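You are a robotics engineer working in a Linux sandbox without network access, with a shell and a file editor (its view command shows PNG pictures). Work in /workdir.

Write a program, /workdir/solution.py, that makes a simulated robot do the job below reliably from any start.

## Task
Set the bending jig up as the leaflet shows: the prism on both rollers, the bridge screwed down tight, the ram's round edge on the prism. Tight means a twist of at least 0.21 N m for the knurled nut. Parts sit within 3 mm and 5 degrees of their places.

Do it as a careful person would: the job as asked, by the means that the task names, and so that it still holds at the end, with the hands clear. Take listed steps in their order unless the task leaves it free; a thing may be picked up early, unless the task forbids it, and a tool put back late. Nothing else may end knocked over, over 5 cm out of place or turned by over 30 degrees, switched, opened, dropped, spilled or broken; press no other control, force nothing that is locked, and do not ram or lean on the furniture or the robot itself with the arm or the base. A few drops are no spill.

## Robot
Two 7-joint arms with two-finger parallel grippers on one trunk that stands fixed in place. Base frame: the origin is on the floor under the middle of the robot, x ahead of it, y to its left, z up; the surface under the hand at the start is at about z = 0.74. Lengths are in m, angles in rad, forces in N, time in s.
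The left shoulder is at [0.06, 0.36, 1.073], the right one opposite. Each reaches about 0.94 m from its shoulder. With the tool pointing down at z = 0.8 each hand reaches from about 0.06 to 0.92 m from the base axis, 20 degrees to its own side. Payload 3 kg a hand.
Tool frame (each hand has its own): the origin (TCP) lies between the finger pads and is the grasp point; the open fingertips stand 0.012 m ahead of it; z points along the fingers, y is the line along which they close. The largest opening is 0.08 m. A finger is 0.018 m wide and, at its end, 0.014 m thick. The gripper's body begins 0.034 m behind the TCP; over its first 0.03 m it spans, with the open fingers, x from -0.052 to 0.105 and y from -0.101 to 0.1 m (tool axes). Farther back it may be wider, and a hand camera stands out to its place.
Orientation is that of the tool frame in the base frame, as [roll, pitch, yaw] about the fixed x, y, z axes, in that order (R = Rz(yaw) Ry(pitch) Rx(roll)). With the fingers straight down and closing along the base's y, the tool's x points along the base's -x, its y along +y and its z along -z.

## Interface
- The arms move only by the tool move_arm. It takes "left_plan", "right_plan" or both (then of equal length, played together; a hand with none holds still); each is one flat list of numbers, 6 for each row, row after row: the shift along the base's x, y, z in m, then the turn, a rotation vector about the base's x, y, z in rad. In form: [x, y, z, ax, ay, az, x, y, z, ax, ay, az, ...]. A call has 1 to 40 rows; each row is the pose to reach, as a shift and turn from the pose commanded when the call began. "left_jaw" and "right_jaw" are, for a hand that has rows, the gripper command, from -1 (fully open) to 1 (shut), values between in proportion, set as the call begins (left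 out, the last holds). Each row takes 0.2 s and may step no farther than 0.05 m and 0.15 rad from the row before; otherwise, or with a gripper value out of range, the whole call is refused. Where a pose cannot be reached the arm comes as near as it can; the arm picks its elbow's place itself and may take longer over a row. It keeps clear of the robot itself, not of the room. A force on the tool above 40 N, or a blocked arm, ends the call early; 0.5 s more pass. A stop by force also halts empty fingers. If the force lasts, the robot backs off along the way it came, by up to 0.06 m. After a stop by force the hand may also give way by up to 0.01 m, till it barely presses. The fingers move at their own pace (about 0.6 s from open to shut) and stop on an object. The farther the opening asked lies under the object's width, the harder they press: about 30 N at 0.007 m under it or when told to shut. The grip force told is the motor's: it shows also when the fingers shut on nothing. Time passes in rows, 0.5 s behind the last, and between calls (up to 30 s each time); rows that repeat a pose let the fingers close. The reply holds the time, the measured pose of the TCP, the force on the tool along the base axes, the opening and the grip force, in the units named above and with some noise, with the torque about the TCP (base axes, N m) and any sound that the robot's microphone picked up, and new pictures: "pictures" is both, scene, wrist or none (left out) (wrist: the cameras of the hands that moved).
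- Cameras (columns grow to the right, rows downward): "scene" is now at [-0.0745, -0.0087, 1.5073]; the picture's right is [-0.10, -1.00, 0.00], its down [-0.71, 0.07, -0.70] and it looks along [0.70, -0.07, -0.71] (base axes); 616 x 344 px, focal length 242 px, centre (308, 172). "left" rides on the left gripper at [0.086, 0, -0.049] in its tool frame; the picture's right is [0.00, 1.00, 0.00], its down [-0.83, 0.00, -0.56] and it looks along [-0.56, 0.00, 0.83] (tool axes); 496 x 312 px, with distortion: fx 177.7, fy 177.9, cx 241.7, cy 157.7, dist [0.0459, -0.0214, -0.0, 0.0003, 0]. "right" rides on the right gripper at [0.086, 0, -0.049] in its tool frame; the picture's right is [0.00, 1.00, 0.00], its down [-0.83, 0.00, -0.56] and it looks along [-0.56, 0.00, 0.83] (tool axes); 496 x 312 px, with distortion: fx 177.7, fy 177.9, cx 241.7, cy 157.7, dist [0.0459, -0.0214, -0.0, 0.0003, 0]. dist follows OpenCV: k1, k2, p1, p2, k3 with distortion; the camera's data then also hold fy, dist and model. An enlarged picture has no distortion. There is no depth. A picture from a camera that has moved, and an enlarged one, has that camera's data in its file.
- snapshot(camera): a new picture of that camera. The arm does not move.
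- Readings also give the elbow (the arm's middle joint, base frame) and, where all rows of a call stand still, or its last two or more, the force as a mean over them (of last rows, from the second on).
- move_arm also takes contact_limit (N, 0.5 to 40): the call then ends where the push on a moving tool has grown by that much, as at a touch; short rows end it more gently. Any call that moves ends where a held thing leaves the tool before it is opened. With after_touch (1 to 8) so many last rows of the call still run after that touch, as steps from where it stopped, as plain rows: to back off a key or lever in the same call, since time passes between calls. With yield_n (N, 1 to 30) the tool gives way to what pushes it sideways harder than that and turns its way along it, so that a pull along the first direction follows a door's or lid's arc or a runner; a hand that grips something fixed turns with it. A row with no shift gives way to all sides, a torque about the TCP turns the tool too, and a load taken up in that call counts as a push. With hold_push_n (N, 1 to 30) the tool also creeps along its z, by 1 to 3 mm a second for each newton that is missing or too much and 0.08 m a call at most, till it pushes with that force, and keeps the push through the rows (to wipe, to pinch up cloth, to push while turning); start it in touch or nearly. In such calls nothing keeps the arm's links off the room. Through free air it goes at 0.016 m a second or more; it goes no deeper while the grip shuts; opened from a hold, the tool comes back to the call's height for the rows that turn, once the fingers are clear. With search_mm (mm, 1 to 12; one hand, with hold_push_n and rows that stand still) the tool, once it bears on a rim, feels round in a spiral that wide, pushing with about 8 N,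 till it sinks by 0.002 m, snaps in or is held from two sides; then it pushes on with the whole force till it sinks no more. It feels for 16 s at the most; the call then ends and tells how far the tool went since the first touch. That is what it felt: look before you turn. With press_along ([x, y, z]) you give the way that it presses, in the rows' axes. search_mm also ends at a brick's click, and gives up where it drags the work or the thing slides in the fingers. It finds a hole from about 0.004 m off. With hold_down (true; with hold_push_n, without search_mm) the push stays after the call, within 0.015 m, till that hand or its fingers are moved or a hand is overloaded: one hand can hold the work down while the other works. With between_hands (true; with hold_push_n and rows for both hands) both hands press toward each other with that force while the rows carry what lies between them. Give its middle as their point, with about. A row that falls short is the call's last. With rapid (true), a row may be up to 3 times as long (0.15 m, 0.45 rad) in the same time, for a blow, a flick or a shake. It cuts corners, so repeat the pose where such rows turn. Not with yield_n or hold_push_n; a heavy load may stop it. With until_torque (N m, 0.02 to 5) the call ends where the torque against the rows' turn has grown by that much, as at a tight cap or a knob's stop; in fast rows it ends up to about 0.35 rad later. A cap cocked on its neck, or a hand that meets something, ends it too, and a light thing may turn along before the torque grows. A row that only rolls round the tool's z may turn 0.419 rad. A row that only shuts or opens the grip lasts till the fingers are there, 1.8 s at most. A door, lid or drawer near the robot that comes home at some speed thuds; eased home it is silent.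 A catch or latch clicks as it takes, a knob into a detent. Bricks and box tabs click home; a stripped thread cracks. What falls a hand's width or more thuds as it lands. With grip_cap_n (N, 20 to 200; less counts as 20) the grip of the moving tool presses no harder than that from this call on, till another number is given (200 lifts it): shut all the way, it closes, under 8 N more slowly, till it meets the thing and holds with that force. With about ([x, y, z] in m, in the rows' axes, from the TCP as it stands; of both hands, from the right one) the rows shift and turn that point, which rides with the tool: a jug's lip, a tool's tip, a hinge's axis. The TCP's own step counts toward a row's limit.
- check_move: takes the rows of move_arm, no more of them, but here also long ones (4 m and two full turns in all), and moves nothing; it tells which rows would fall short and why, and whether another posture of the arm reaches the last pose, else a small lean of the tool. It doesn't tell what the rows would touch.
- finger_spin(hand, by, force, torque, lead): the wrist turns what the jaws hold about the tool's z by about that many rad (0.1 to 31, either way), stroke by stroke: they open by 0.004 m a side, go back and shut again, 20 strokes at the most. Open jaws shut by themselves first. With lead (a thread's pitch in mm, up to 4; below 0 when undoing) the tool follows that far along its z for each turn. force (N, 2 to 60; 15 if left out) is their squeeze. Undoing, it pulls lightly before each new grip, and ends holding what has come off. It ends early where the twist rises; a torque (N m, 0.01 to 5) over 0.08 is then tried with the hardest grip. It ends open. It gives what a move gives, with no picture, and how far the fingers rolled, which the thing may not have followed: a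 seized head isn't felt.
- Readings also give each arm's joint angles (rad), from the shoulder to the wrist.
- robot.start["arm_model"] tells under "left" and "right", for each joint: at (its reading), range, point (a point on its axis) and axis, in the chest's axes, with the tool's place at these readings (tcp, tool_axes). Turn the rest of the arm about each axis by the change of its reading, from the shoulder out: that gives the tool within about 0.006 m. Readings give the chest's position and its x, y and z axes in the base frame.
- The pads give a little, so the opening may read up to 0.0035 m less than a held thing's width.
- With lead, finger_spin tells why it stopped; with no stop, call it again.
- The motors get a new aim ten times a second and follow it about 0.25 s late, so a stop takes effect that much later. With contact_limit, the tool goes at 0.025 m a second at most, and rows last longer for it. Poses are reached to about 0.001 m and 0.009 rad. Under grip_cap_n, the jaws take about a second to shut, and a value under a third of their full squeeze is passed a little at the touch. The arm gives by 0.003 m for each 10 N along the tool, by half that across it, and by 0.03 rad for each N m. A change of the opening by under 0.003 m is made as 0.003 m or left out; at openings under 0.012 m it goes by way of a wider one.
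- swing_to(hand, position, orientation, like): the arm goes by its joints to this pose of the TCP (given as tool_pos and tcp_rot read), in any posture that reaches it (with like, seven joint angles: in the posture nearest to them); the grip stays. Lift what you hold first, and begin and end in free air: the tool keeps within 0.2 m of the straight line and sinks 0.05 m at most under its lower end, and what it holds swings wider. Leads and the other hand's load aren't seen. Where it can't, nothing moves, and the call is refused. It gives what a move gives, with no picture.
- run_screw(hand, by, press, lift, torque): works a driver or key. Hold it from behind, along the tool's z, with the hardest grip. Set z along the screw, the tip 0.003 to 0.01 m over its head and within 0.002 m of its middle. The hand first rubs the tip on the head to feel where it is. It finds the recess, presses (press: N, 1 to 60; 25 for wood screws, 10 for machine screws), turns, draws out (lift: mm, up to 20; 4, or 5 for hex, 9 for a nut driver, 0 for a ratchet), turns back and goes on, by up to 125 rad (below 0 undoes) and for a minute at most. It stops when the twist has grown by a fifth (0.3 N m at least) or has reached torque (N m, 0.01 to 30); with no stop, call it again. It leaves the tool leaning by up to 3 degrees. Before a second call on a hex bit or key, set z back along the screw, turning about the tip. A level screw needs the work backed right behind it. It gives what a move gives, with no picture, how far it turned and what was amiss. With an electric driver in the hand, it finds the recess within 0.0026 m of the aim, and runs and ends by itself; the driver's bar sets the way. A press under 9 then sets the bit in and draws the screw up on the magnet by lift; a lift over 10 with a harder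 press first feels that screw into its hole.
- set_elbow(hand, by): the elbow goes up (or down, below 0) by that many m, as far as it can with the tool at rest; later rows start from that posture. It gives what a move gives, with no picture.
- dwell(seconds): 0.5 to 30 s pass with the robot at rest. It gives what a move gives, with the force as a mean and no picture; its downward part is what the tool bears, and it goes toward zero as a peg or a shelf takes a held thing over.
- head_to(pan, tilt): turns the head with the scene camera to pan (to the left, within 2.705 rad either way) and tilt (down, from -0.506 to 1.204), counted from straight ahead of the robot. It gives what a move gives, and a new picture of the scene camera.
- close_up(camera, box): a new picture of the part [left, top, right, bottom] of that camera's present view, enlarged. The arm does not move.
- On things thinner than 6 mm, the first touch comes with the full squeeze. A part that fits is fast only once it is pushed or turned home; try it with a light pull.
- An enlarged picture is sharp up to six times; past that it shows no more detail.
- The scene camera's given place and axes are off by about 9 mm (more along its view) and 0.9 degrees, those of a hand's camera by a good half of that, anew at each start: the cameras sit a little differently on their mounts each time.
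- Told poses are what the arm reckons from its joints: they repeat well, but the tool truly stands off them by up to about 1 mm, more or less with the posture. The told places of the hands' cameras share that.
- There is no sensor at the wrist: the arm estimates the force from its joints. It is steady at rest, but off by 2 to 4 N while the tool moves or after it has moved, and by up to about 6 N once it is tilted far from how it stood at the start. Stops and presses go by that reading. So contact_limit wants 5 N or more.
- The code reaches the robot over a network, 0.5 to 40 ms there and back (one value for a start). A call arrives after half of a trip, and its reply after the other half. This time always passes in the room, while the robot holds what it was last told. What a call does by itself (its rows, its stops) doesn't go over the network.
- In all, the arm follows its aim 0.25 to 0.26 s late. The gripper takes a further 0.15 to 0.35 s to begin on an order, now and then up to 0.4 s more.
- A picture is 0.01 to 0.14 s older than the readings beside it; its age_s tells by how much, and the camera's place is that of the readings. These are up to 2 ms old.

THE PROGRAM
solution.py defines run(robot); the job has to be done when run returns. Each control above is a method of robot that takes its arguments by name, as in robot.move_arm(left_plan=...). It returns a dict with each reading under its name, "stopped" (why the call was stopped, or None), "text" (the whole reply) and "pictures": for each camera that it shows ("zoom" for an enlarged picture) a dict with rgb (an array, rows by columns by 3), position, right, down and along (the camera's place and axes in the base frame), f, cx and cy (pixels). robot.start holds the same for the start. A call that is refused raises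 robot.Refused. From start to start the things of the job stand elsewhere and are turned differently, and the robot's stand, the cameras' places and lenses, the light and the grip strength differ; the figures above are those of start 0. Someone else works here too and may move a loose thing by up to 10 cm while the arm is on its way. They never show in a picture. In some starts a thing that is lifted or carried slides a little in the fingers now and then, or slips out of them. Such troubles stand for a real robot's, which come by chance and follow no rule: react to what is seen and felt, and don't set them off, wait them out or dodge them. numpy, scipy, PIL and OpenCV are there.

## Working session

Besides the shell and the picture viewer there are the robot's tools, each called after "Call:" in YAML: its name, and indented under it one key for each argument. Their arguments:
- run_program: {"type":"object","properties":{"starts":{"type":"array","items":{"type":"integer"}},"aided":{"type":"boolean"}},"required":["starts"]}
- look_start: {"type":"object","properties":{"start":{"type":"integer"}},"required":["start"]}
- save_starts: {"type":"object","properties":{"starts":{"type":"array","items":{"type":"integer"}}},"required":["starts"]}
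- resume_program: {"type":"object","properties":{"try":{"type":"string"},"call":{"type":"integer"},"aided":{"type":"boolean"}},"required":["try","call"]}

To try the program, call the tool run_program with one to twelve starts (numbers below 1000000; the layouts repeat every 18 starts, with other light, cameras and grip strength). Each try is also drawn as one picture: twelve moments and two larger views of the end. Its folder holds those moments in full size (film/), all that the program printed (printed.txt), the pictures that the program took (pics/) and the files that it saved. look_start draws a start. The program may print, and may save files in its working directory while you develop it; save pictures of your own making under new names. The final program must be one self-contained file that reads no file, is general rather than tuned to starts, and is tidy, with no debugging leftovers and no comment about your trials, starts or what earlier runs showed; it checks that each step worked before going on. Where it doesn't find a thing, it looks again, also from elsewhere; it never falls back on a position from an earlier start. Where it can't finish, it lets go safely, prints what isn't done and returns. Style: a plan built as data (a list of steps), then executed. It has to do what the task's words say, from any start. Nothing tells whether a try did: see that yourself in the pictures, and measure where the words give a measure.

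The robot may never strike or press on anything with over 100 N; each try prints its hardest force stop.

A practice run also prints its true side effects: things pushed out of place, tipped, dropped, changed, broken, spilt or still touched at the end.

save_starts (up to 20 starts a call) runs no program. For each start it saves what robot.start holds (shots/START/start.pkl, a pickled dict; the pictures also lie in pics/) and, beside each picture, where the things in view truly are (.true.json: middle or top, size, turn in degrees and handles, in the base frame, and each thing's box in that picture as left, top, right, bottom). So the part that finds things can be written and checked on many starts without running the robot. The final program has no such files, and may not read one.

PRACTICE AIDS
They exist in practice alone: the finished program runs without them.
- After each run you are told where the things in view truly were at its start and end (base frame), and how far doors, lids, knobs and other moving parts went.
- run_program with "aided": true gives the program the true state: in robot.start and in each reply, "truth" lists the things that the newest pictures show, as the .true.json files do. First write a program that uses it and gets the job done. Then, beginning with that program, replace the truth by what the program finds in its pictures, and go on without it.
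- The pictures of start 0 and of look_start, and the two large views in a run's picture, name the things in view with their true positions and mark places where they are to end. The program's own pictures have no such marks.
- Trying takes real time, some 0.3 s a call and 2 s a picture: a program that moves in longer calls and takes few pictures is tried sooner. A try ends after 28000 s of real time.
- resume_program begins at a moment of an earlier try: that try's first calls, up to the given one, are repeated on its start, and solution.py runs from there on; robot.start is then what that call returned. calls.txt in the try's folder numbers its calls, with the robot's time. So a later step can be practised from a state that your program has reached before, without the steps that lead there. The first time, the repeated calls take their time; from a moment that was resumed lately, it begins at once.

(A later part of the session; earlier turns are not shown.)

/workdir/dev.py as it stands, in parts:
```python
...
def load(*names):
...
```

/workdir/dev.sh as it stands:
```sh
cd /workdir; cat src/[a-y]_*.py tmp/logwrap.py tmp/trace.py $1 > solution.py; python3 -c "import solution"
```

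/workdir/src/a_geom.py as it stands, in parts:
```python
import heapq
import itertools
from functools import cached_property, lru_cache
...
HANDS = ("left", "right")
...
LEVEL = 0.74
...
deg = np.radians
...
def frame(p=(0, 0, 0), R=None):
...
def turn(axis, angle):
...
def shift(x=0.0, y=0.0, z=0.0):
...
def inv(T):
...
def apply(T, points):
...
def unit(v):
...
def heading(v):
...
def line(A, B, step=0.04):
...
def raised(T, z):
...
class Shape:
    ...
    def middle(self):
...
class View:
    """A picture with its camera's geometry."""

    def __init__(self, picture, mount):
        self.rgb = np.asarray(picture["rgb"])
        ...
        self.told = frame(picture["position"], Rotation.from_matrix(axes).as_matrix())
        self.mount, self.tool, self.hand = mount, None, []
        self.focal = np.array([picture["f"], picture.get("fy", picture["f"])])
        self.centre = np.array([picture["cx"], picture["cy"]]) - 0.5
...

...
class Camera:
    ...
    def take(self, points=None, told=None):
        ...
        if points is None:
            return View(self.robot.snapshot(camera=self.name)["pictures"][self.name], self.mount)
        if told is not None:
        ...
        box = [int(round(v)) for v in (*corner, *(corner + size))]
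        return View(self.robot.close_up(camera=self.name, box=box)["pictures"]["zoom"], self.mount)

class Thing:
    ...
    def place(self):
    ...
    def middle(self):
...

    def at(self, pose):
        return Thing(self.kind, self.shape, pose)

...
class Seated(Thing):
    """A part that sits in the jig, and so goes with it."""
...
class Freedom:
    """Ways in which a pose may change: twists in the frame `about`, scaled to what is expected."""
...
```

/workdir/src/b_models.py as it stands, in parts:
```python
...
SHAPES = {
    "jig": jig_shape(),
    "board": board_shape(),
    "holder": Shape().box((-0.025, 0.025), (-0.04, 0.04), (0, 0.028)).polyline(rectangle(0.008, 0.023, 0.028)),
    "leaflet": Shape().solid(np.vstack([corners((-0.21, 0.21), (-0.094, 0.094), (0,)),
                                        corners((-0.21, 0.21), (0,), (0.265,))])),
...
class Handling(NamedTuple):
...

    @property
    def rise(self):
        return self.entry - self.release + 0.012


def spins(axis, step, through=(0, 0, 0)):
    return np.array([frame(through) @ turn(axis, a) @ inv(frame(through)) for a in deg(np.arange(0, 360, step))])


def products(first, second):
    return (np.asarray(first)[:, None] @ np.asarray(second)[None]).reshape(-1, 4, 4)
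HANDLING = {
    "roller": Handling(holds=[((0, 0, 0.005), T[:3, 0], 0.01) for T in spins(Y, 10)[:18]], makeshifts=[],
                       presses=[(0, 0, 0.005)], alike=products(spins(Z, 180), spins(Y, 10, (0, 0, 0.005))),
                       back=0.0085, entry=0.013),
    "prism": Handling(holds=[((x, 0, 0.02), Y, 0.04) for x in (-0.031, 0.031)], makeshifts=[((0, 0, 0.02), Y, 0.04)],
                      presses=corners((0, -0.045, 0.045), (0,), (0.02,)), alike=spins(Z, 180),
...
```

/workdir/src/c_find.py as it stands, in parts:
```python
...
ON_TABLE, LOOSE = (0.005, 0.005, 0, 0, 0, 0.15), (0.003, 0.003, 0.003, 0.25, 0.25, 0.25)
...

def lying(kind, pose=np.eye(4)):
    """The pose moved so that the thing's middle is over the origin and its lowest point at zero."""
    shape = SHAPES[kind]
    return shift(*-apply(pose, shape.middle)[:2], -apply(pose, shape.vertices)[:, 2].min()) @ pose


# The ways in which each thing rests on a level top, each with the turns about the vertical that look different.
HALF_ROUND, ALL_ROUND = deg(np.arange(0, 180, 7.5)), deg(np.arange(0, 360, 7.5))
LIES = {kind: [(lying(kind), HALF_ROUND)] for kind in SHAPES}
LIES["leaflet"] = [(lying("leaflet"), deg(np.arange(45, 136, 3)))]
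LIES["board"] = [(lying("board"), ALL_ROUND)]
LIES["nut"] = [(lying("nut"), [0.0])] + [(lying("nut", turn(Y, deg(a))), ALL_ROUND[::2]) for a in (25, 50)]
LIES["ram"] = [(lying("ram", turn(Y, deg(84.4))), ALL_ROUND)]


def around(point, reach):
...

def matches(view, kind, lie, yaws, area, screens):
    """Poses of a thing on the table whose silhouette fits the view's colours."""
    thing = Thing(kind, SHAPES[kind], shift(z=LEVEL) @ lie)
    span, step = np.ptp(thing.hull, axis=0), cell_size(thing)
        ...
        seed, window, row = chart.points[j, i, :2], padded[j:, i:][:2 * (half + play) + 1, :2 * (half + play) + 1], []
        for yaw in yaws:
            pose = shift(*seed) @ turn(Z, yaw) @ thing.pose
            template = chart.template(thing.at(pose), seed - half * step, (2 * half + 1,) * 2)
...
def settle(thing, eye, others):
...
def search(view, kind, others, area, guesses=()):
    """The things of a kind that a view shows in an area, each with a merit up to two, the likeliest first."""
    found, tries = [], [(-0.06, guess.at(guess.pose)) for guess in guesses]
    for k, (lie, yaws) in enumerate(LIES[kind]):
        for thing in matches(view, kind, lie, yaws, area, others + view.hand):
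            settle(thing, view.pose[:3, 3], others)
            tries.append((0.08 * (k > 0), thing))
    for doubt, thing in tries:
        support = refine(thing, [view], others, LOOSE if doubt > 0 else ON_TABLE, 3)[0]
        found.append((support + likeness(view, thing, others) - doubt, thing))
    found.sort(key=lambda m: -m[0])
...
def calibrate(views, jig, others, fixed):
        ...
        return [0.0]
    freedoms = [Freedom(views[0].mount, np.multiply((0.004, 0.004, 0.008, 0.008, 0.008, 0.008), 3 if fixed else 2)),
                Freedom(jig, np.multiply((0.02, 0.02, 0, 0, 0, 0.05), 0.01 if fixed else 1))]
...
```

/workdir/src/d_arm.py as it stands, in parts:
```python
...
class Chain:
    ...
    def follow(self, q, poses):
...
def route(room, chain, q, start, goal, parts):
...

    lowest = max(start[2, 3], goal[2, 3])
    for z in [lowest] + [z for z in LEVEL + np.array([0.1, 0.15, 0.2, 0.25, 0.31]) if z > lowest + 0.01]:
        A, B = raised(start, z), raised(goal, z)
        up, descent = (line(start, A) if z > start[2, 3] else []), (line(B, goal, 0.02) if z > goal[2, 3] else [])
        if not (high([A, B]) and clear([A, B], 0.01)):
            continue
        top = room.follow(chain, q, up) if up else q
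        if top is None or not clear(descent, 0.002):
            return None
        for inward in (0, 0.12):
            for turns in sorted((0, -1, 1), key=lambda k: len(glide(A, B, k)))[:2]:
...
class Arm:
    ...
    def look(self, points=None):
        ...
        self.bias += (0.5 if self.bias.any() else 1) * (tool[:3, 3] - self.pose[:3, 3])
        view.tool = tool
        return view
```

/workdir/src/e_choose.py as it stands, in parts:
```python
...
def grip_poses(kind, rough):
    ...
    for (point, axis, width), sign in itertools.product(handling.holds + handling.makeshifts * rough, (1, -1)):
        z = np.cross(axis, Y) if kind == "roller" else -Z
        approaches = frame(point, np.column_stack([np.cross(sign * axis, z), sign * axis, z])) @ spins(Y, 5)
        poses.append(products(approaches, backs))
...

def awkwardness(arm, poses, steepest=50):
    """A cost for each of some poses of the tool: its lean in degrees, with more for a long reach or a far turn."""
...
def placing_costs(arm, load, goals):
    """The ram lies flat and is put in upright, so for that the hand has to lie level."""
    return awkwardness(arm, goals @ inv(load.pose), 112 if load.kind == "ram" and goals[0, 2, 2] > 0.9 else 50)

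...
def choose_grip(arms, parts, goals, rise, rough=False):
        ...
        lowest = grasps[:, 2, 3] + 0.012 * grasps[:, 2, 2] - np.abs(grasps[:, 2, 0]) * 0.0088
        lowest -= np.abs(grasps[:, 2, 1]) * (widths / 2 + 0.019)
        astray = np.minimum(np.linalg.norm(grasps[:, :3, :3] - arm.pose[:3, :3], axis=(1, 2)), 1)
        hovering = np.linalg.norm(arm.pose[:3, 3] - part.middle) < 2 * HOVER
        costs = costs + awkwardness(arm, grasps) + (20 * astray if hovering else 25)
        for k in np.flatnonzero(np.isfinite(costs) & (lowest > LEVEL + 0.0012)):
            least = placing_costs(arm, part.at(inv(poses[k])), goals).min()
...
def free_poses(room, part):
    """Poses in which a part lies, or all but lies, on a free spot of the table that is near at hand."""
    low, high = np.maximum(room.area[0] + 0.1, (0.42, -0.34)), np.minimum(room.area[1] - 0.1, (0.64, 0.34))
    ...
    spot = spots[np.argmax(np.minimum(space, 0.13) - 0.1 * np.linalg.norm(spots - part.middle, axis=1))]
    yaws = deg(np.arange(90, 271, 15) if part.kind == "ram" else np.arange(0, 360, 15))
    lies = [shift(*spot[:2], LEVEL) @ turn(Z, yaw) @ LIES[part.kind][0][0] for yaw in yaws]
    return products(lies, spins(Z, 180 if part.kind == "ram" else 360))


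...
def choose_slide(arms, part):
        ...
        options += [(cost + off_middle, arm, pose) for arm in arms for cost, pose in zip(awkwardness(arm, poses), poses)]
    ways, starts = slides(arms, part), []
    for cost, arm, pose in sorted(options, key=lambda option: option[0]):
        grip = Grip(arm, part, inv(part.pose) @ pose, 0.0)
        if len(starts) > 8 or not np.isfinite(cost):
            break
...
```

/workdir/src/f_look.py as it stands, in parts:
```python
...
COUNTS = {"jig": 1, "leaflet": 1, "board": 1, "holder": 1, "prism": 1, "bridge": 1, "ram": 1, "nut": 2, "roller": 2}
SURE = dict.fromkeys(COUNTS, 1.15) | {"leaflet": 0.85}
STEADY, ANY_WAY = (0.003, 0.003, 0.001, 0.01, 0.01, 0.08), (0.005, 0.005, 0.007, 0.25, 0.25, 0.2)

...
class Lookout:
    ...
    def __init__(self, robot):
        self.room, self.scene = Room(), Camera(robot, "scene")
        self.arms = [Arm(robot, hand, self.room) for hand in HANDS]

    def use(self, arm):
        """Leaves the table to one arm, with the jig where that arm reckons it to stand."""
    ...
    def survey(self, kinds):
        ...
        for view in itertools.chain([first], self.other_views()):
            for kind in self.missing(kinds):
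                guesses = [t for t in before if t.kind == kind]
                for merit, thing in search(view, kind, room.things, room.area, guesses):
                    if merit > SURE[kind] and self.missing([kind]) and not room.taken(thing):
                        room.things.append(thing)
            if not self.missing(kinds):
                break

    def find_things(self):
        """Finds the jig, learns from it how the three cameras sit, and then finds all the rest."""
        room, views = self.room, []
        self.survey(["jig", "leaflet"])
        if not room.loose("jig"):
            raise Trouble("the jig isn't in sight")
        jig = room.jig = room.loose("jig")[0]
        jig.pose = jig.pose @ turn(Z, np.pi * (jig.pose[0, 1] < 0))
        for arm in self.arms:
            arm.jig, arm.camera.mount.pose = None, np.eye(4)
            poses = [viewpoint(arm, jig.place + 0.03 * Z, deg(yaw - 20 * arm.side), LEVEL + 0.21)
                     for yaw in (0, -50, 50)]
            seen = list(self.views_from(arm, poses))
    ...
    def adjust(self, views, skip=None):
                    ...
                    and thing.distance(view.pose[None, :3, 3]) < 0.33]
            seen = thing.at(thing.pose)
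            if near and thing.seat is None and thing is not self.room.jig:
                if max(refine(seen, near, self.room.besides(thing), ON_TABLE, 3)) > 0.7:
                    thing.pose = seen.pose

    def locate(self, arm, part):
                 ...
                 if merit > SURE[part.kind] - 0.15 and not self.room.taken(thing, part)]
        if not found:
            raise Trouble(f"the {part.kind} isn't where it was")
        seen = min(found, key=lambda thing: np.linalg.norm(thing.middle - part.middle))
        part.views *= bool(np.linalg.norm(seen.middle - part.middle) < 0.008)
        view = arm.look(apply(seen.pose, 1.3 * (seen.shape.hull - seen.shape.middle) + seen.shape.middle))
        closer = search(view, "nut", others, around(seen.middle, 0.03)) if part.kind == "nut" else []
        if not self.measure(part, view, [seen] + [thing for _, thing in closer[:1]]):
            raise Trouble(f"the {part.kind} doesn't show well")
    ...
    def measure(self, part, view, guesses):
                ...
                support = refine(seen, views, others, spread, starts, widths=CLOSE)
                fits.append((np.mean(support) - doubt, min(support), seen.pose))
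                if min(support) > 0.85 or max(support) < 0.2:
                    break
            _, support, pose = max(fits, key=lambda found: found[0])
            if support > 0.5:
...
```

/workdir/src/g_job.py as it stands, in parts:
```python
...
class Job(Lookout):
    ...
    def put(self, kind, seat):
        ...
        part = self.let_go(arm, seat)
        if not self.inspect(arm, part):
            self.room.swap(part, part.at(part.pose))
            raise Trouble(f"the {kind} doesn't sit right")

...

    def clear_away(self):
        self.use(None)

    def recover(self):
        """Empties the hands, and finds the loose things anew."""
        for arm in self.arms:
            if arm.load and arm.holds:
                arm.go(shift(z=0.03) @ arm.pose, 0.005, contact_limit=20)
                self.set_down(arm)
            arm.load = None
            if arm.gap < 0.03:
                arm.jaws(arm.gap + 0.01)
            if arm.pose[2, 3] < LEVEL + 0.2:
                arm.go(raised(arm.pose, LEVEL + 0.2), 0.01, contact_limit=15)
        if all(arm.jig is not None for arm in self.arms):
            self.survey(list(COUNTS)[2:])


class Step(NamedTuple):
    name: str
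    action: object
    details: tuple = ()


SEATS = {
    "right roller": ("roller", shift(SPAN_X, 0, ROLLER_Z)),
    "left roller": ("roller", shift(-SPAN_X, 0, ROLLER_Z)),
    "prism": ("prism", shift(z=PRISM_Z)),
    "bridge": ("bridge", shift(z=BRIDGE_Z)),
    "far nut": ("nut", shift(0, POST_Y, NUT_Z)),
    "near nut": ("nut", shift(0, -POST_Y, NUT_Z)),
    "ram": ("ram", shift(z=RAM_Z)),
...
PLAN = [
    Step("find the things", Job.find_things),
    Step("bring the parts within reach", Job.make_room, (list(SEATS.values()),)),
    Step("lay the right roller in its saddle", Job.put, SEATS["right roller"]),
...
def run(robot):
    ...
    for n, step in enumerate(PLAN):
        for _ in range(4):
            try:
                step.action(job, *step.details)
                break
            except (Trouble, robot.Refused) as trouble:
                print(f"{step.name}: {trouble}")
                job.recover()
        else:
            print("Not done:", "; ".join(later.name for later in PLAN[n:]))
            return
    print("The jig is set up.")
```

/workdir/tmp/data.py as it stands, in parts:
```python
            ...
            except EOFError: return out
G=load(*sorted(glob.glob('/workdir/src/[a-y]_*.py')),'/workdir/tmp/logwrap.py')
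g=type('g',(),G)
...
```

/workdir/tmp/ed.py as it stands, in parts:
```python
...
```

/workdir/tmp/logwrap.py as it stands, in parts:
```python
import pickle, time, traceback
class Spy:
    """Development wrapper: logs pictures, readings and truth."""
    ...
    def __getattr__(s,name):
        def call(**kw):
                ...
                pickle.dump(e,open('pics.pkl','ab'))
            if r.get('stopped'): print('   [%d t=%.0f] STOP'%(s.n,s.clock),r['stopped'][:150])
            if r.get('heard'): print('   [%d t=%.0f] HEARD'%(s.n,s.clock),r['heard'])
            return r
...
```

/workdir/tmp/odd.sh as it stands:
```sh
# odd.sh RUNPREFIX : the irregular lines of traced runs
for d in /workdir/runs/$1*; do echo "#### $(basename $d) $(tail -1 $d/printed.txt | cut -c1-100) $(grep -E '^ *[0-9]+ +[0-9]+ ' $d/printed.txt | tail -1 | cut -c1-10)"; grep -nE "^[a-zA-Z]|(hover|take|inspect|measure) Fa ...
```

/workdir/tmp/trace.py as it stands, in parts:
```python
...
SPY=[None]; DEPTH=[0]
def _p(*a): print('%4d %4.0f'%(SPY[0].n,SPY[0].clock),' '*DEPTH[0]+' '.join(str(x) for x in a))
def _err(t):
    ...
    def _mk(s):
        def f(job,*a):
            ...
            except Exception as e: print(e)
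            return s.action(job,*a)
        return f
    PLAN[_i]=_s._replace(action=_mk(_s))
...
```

```bash
cd /workdir/tmp && python3 - <<'E'
from ed import *
# --- calibration prior
sub(C,"Freedom(views[0].mount, np.multiply((0.004, 0.004, 0.008, 0.008, 0.008, 0.008), 3 if fixed else 2)),","Freedom(views[0].mount, (0.009, 0.009, 0.02, 0.02, 0.02, 0.02)),")
# --- lies
sub(C,'''# The ways in which each thing rests on a level top, each with the turns about the vertical that look different.
HALF_ROUND, ALL_ROUND = deg(np.arange(0, 180, 7.5)), deg(np.arange(0, 360, 7.5))
LIES = {kind: [(lying(kind), HALF_ROUND)] for kind in SHAPES}
LIES["leaflet"] = [(lying("leaflet"), deg(np.arange(45, 136, 3)))]
LIES["board"] = [(lying("board"), ALL_ROUND)]
LIES["nut"] = [(lying("nut"), [0.0])] + [(lying("nut", turn(Y, deg(a))), ALL_ROUND[::2]) for a in (25, 50)]
LIES["ram"] = [(lying("ram", turn(Y, deg(84.4))), ALL_ROUND)]
''','''class Lie(NamedTuple):
    """A way in which a thing rests."""
    pose: np.ndarray
    yaws: list  # the turns about the vertical that look different
    doubt: float = 0.0  # what speaks against it
    spread: tuple = ON_TABLE


HALF_ROUND, ALL_ROUND = deg(np.arange(0, 180, 7.5)), deg(np.arange(0, 360, 7.5))
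LIES = {kind: [Lie(lying(kind), HALF_ROUND)] for kind in SHAPES}
LIES["leaflet"] = [Lie(lying("leaflet"), deg(np.arange(45, 136, 3)))]
LIES["board"] = [Lie(lying("board"), ALL_ROUND)]
LIES["ram"] = [Lie(lying("ram", 84.4), ALL_ROUND)]
LIES["nut"] = [Lie(lying("nut"), [0.0]), Lie(lying("nut", 180), [0.0], 0.03), Lie(lying("nut", 90), ALL_ROUND[::2], 0.03)]
LIES["nut"] += [Lie(lying("nut", tilt), ALL_ROUND[::2], 0.08, LOOSE) for tilt in (25, 50, 155)]
''')
sub(C,'''def lying(kind, pose=np.eye(4)):
    """The pose moved so that the thing's middle is over the origin and its lowest point at zero."""
    shape = SHAPES[kind]
''','''def lying(kind, tilt=0.0, axis=Y):
    """The pose of a thing that is tilted by some degrees, with its middle over the origin and its lowest point at zero."""
    shape, pose = SHAPES[kind], turn(axis, deg(tilt))
''')
sub(C,'''def matches(view, kind, lie, yaws, area, screens):
    """Poses of a thing on the table whose silhouette fits the view's colours."""
    thing = Thing(kind, SHAPES[kind], shift(z=LEVEL) @ lie)''','''def matches(view, kind, lie, area, screens):
    """Poses of a thing on the table whose silhouette fits the view's colours."""
    thing = Thing(kind, SHAPES[kind], shift(z=LEVEL) @ lie.pose)''')
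sub(C,"        for yaw in yaws:\n            pose = shift(*seed)","        for yaw in lie.yaws:\n            pose = shift(*seed)")
sub(C,'''    found, tries = [], [(-0.06, guess.at(guess.pose)) for guess in guesses]
    for k, (lie, yaws) in enumerate(LIES[kind]):
        for thing in matches(view, kind, lie, yaws, area, others + view.hand):
            settle(thing, view.pose[:3, 3], others)
            tries.append((0.08 * (k > 0), thing))
    for doubt, thing in tries:
        support = refine(thing, [view], others, LOOSE if doubt > 0 else ON_TABLE, 3)[0]
''','''    found, tries = [], [(guess.at(guess.pose), -0.06 * bool(guess.views), ON_TABLE) for guess in guesses]
    for lie in LIES[kind]:
        for thing in matches(view, kind, lie, area, others + view.hand):
            settle(thing, view.pose[:3, 3], others)
            tries.append((thing, lie.doubt, lie.spread))
    for thing, doubt, spread in tries:
        support = refine(thing, [view], others, spread, 3)[0]
''')
# --- route
sub(D,'''    lowest = max(start[2, 3], goal[2, 3])
    for z in [lowest] + [z for z in LEVEL + np.array([0.1, 0.15, 0.2, 0.25, 0.31]) if z > lowest + 0.01]:
        A, B = raised(start, z), raised(goal, z)
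        up, descent = (line(start, A) if z > start[2, 3] else []), (line(B, goal, 0.02) if z > goal[2, 3] else [])
        if not (high([A, B]) and clear([A, B], 0.01)):
            continue
        top = room.follow(chain, q, up) if up else q
        if top is None or not clear(descent, 0.002):
            return None
''','''    lower, upper = sorted((start[2, 3], goal[2, 3]))
    levels = [z for z in LEVEL + np.array([0.1, 0.15, 0.2, 0.25, 0.31]) if z > lower + 0.01]
    for z in sorted(levels + [lower, upper], key=lambda z: (z < upper, abs(z - upper))):
        A, B = raised(start, z), raised(goal, z)
        up, descent = line(start, A) * (abs(z - start[2, 3]) > 1e-6), line(B, goal, 0.02) * (abs(z - goal[2, 3]) > 1e-6)
        if not (high([A, B]) and clear([A, B], 0.01)):
            continue
        if not clear(descent, 0.002):
            return None
        top = room.follow(chain, q, up) if up else q
        if top is None:
            continue
''')
s=open(D).read().replace("line(start, A) * (abs(z - start[2, 3]) > 1e-6), line(B, goal, 0.02) * (abs(z - goal[2, 3]) > 1e-6)","(line(start, A) if z != start[2, 3] else []), (line(B, goal, 0.02) if z != goal[2, 3] else [])"); open(D,'w').write(s)
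# --- closer views
sub(A,"        self.mount, self.tool, self.hand = mount, None, []\n","        self.mount, self.tool, self.hand, self.closer = mount, None, [], closer\n")
sub(A,'''    """A picture with its camera's geometry."""

    def __init__(self, picture, mount):''','''    """A picture with its camera's geometry, and the means to enlarge it round some points."""

    def __init__(self, picture, mount, closer=None):''')
sub(A,'["pictures"][self.name], self.mount)','["pictures"][self.name], self.mount, self.take)')
sub(A,'["pictures"]["zoom"], self.mount)','["pictures"]["zoom"], self.mount, self.take)')
sub(D,"        view.tool = tool\n","        view.tool, view.closer = tool, self.look\n")
sub(A,'''    def at(self, pose):
        return Thing''','''    @property
    def surroundings(self):
        return self.middle + 1.3 * (self.hull - self.middle)

    @property
    def bottom(self):
        return apply(self.pose, self.shape.vertices)[:, 2].min()

    def at(self, pose):
        return Thing''')
# --- grips
sub(E,"        z = np.cross(axis, Y) if kind == \"roller\" else -Z\n","        z = unit(np.cross(axis, Y)) if abs(axis @ Y) < 0.9 else -Z\n")
sub(B,"for T in spins(Y, 10)[:18]], makeshifts=[],","for T in spins(Y, 10)[:18]],\n                       makeshifts=[((0, 0, 0.005), Y, 0.06)],")
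sub(E,'''    """The ram lies flat and is put in upright, so for that the hand has to lie level."""
    return awkwardness(arm, goals @ inv(load.pose), 112 if load.kind == "ram" and goals[0, 2, 2] > 0.9 else 50)''','''    """A part that was taken on its side is stood upright with the hand about level."""
    on_side = load.kind in ("ram", "nut") and load.pose[2, 2] > -0.6 and goals[0, 2, 2] > 0.99
    return awkwardness(arm, goals @ inv(load.pose), 112 if on_side else 53)''')
sub(E,"def awkwardness(arm, poses, steepest=50):","def awkwardness(arm, poses, steepest=53):")
sub(E,'''        lowest -= np.abs(grasps[:, 2, 1]) * (widths / 2 + 0.019)
''','''        lowest -= np.abs(grasps[:, 2, 1]) * (widths / 2 + 0.019)
        lifts = np.maximum(LEVEL + 0.0014 - lowest, 0)
        grasps[:, 2, 3] += lifts
        poses = inv(part.pose) @ grasps
''')
sub(E,"costs = costs + awkwardness(arm, grasps) + (20 * astray if hovering else 25)","costs = costs + awkwardness(arm, grasps) + 3000 * lifts + (20 * astray if hovering else 25)")
sub(E,"np.isfinite(costs) & (lowest > LEVEL + 0.0012)):","np.isfinite(costs) & (lifts < (0.009 if rough and part.kind == \"nut\" else 0.0005))):")
sub(E,'''    yaws = deg(np.arange(90, 271, 15) if part.kind == "ram" else np.arange(0, 360, 15))
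    lies = [shift(*spot[:2], LEVEL) @ turn(Z, yaw) @ LIES[part.kind][0][0] for yaw in yaws]
    return products(lies, spins(Z, 180 if part.kind == "ram" else 360))
''','''    yaws, lie = np.arange(0, 360, 15), LIES[part.kind][0].pose
    if part.kind == "ram":
        yaws = np.arange(90, 271, 15)
    elif part.kind == "nut" and part.pose[2, 2] < 0.5:
        lie = lying("nut", 103 if part.pose[2, 2] < -0.5 else 18)  # so far over that it falls the rest of the way
    lies = [shift(*spot[:2], LEVEL) @ turn(Z, deg(yaw)) @ lie for yaw in yaws]
    return products(lies, HANDLING[part.kind].alike if lie[2, 2] < 0.99 or part.kind == "roller" else [np.eye(4)])
''')
sub(E,'''    """Poses in which a part lies, or all but lies, on a free spot of the table that is near at hand."""''','''    """Poses of a part on a free spot of the table that is near at hand; an overturned nut is given a quarter turn."""''')
sub(E,'''    ways, starts = slides(arms, part), []
''','''    ways, starts = slides(arms, part) if part.bottom < LEVEL + 0.003 else [], []
''')
sub(E,"        if len(starts) > 8 or not np.isfinite(cost):","        if len(starts) > 8 or not ways or not np.isfinite(cost):")
# --- looking
sub(F,'''            for kind in self.missing(kinds):
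                guesses = [t for t in before if t.kind == kind]
                for merit, thing in search(view, kind, room.things, room.area, guesses):
                    if merit > SURE[kind] and self.missing([kind]) and not room.taken(thing):
                        room.things.append(thing)
            if not self.missing(kinds):
                break
''','''            for kind in self.missing(kinds):
                for thing in self.sightings(view, kind, [t for t in before if t.kind == kind]):
                    room.things += [thing] * (not room.taken(thing))
                    if not self.missing([kind]):
                        break
            if not self.missing(kinds):
                break

    def sightings(self, view, kind, guesses):
        """The things of a kind that a view shows, the likeliest first; small ones have to show enlarged too."""
        for merit, thing in search(view, kind, self.room.things, self.room.area, guesses):
            if kind in SMALL and merit > SURE[kind] - 0.25:
                alike = [guess for guess in guesses if np.linalg.norm(guess.middle - thing.middle) < 0.02]
                closer, area = view.closer(thing.surroundings), around(thing.middle, 0.06)
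                found = search(closer, kind, self.room.things, area, alike + [thing])
                merit, thing = next(m for m in found + [(0, thing)] if np.linalg.norm(m[1].middle - thing.middle) < 0.03)
            misled = sum(np.linalg.norm(phantom - thing.middle) < 0.02 for phantom in self.phantoms[kind])
            if merit > SURE[kind] + 0.3 * misled:
                yield thing
''')
sub(F,'''SURE = dict.fromkeys(COUNTS, 1.15) | {"leaflet": 0.85}
''','''SMALL = ("ram", "nut", "roller")
SURE = dict.fromkeys(COUNTS, 1.15) | {"leaflet": 0.85}
''')
sub(F,'''        self.arms = [Arm(robot, hand, self.room) for hand in HANDS]
''','''        self.arms = [Arm(robot, hand, self.room) for hand in HANDS]
        self.phantoms = {kind: [] for kind in COUNTS}  # places where a closer look showed no such thing
''')
sub(F,'''            seen = thing.at(thing.pose)
            if near and thing.seat is None and thing is not self.room.jig:
                if max(refine(seen, near, self.room.besides(thing), ON_TABLE, 3)) > 0.7:
                    thing.pose = seen.pose
''','''            seen, others = thing.at(thing.pose), self.room.besides(thing)
            if not near or thing.seat is not None or thing is self.room.jig:
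                continue
            if max(refine(seen, near, others, ON_TABLE, 3)) > 0.7:
                thing.pose = seen.pose
            elif thing.kind in ("board", "holder", "prism", "bridge"):
                for merit, seen in search(near[0], thing.kind, others, around(thing.middle, 0.2))[:1]:
                    thing.pose = seen.pose if merit > SURE[thing.kind] + 0.2 else thing.pose
''')
sub(F,'''        if not found:
            raise Trouble(f"the {part.kind} isn't where it was")
''','''        if not found:
            self.phantoms[part.kind] += [part.middle] * (not part.views)
            raise Trouble(f"the {part.kind} isn't where it was")
''')
sub(F,"arm.look(apply(seen.pose, 1.3 * (seen.shape.hull - seen.shape.middle) + seen.shape.middle))","arm.look(seen.surroundings)")
sub(F,'''                fits.append((np.mean(support) - doubt, min(support), seen.pose))
                if min(support) > 0.85 or max(support) < 0.2:
                    break
''','''                sunk, way = max(LEVEL - seen.bottom, 0), view.pose[:3, 3] - seen.middle
                fits.append((np.mean(support) - doubt - 25 * sunk, min(support), frame(way * sunk / way[2]) @ seen.pose))
                if min(support) > (0.92 if part.kind == "nut" else 0.85) or max(support) < 0.2:
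                    break
''')
sub(F,"        if not self.measure(part, view, [seen] + [thing for _, thing in closer[:1]]):","        if not self.measure(part, view, [thing for _, thing in closer[:1]] + [seen]):")
# --- job
sub(G,'''        for _ in range(4):
            try:
                step.action(job, *step.details)
                break
            except (Trouble, robot.Refused) as trouble:
                print(f"{step.name}: {trouble}")
                job.recover()
        else:
            print("Not done:", "; ".join(later.name for later in PLAN[n:]))
            return
''','''        if not job.attempt(step) and step.needed:
            job.attempt(Step("let go and take the hands clear", Job.clear_away))
            print("Not done:", "; ".join(later.name for later in PLAN[n:]))
            return
''')
sub(G,'''    details: tuple = ()
''','''    details: tuple = ()
    needed: bool = True
''')
sub(G,"(list(SEATS.values()),)),","(list(SEATS.values()),), needed=False),")
sub(G,'''    def clear_away(self):
        self.use(None)

    def recover(self):
        """Empties the hands, and finds the loose things anew."""
        for arm in self.arms:
            if arm.load and arm.holds:
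                arm.go(shift(z=0.03) @ arm.pose, 0.005, contact_limit=20)
                self.set_down(arm)
            arm.load = None
            if arm.gap < 0.03:
                arm.jaws(arm.gap + 0.01)
            if arm.pose[2, 3] < LEVEL + 0.2:
                arm.go(raised(arm.pose, LEVEL + 0.2), 0.01, contact_limit=15)
        if all(arm.jig is not None for arm in self.arms):
            self.survey(list(COUNTS)[2:])
''','''    def clear_away(self):
        """Empties the hands and takes them off the table."""
        for arm in self.arms:
            if arm.load and arm.holds:
                arm.go(shift(z=0.03) @ arm.pose, 0.005, contact_limit=20)
                self.set_down(arm)
            arm.load = None
            if arm.gap < 0.03:
                arm.jaws(arm.gap + 0.01)
            if arm.pose[2, 3] < LEVEL + 0.2:
                arm.go(raised(arm.pose, LEVEL + 0.2), 0.01, contact_limit=15)
        self.use(None)

    def recover(self):
        """Clears the table of the hands, and finds the loose things anew."""
        self.clear_away()
        if all(arm.jig is not None for arm in self.arms):
            self.survey(list(COUNTS)[2:])

    def attempt(self, step):
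        """Does a step, and after a mishap looks round and does it anew; tells whether it came off."""
        for again in range(5):
            try:
                if again:
                    self.recover()
                step.action(self, *step.details)
                return True
            except Exception as trouble:
                print(f"{step.name}: {trouble}")
        return False
''')
sub(G,'''        if not self.inspect(arm, part):
            self.room.swap(part, part.at(part.pose))
''','''        if not self.inspect(arm, part):
            self.room.swap(part, part.at(part.pose))
''')
E
grep -n "LIES\[" ../src/*.py *.py | grep -v c_bak | grep -v "^../src/c_find"; cat p1.py
```

```text
../src/e_choose.py:142:    yaws, lie = np.arange(0, 360, 15), LIES[part.kind][0].pose
d6.py:7:for t in g.matches(v,'leaflet',*g.LIES['leaflet'][0],area,things[:1]): print(err(t,truth),round(g.likeness(v,t,things[:1]),2))
from data import *
import time
W=pickle.load(open('/workdir/tmp/worlds.pkl','rb'))
def mkjob(n):
    st,T,area=W[n]; job=g.Job(type('R',(),dict(start=st))); room=job.room; room.things=[g.Thing(k,g.SHAPES[k],p) for k,p in T]; room.jig=room.things[0]; room.area=area
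    if room.jig.pose[0,1]<0: room.jig.pose=room.jig.pose@g.turn(g.Z,np.pi)
    for a in job.arms:
        way=g.route(g.Room(),a.chain,a.q,a.pose,a.rest,g.hand_parts(.08)); a.q=way[1]; a.reading=a.aim=a.rest
    return job
def world(n): j=mkjob(n); return j.room,j.arms
def desc(T):
    y,l=g.yaw_and_lean(T); return '%.0f/%.0f'%(np.degrees(y),np.degrees(np.linalg.norm(l)))
def dry(job,full):
    room,arms=job.room,job.arms; out=[]
    def bring_out(p):
        c=g.choose_grip(arms,[p],g.free_poses(room,p),0.05,True) or g.choose_slide(arms,p)
        if c: out.append('%s %s %s %s>%s %s'%('RELAY' if c.width else 'SLIDE',p.kind,c.arm.hand[0],desc(c.grasp),desc(c.goal@c.pose),np.round((c.pose if c.width else c.goal-p.pose)[:3,3]*1000))); p.pose=c.goal
        else: out.append('STUCK %s %s'%(p.kind,np.round(p.middle,3)))
        return bool(c)
    job.bring_out=bring_out; job.make_room(list(g.SEATS.values())); out.append('::')
    for kind,seat in g.SEATS.values():
        for _ in range(3):
            c=job.grip_for(room.loose(kind),seat)
            if c or not bring_out(room.loose(kind)[0]): break
        p=c.part if c else room.loose(kind)[0]
        if full or not c: out.append(kind[:3]+(' %s %s>%s'%(c.arm.hand[0],desc(c.grasp),desc(c.goal@c.pose)) if c else ' NONE'))
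        room.swap(p,g.Seated(kind,room.jig,seat))
    return ' | '.join(out)
if __name__=='__main__':
  for n in [int(a) for a in sys.argv[1:]] or range(18):
    t0=time.time(); print(n,dry(mkjob(n),len(sys.argv)>1),'%.0fs'%(time.time()-t0),flush=True)
```

```bash
cd /workdir/tmp && python3 - <<'E'
from ed import *
sub(G,'''                self.set_down(arm)
            arm.load = None
''','''                with contextlib.suppress(Trouble):
                    self.set_down(arm)
            if arm.load and arm.holds:
                arm.go(raised(arm.pose, LEVEL), 0.004, contact_limit=TOUCH)
                self.let_go(arm)
            arm.load = None
''')
sub(A,"import heapq\n","import contextlib\nimport heapq\n")
L='/workdir/tmp/logwrap.py'; T='/workdir/tmp/trace.py'
sub(L,"class Spy:","def _log(*a):\n    with open('trace.txt','a') as h: h.write(' '.join(map(str,a))+'\\n')\nclass Spy:")
sub(L,"print('   [%d t=%.0f] STOP'%(s.n,s.clock),r['stopped'][:150])","_log('   [%d t=%.0f] STOP'%(s.n,s.clock),r['stopped'][:90])")
sub(L,"print('   [%d t=%.0f] HEARD'","_log('   [%d t=%.0f] HEARD'")
sub(T,"def _p(*a): print(","_print=print\ndef print(*a): _log(*a); _print(' '.join(map(str,a))[:110])\ndef _p(*a): _log(")
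sub(T,"            return s.action(job,*a)\n","""            try: return s.action(job,*a)
            except Exception as e:
                if not isinstance(e,Trouble): _log(traceback.format_exc())
                raise
""")
s=open('odd.sh').read().replace('printed.txt','trace.txt'); open('odd.sh','w').write(s)
E
cat > t6.py <<'E'
from p1 import *
job=mkjob(int(sys.argv[1])); room=job.room
nut=room.loose('nut')[0]; seat=g.SEATS['near nut'][1]
for k in ('roller','roller','prism','bridge'):
    s=[v for v in g.SEATS.values() if v[0]==k][len(room.seated(k))]; room.swap(room.loose(k)[0],g.Seated(k,room.jig,s[1]))
nut.pose=g.shift(*nut.place[:2],g.LEVEL)@g.lying('nut',180)
for _ in range(3):
    t0=time.time(); c=job.grip_for([nut],seat); 
    if c: print('direct',c.arm.hand,desc(c.grasp),desc(c.goal@c.pose),pv(g.inv(c.pose)),time.time()-t0); break
    c=g.choose_grip(job.arms,[nut],g.free_poses(room,nut),0.05,True)
    print('relay',c and (c.arm.hand,desc(c.grasp),desc(c.goal@c.pose),pv(g.inv(c.pose)), pv(c.goal)),time.time()-t0)
    if not c: break
    y=g.heading(c.goal[:3,2]); nut.pose=g.shift(*nut.at(c.goal).middle[:2],g.LEVEL)@g.turn(g.Z,y)@g.lying('nut',90)
E
export OMP_NUM_THREADS=1; python3 t6.py 12 & python3 t6.py 0; wait
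```

```text
relay ('left', '0/25', '0/52', array([-1.49, -0.  ,  1.79,  0.  , 25.  ,  0.  ]), array([ 427.31,  320.  ,  756.82,   -0.  , -103.  ,   -0.  ])) 2.080235004425049
direct left -0/0 90/90 [ -10.     -0.      5.   -127.28    0.   -127.28] 0.10808873176574707
relay ('left', '-30/25', '-45/52', array([ -1.49,   0.  ,   1.79,  -6.54,  24.42, -29.52]), array([ 473.17,   74.83,  756.82,  -14.19, -107.8 ,  -52.65])) 2.879518985748291
direct left -45/0 90/90 [ -10.     -0.      5.   -127.28    0.   -127.28] 0.12709259986877441
```

```bash
cd /workdir && sh dev.sh && echo ok
```

```text
ok
```

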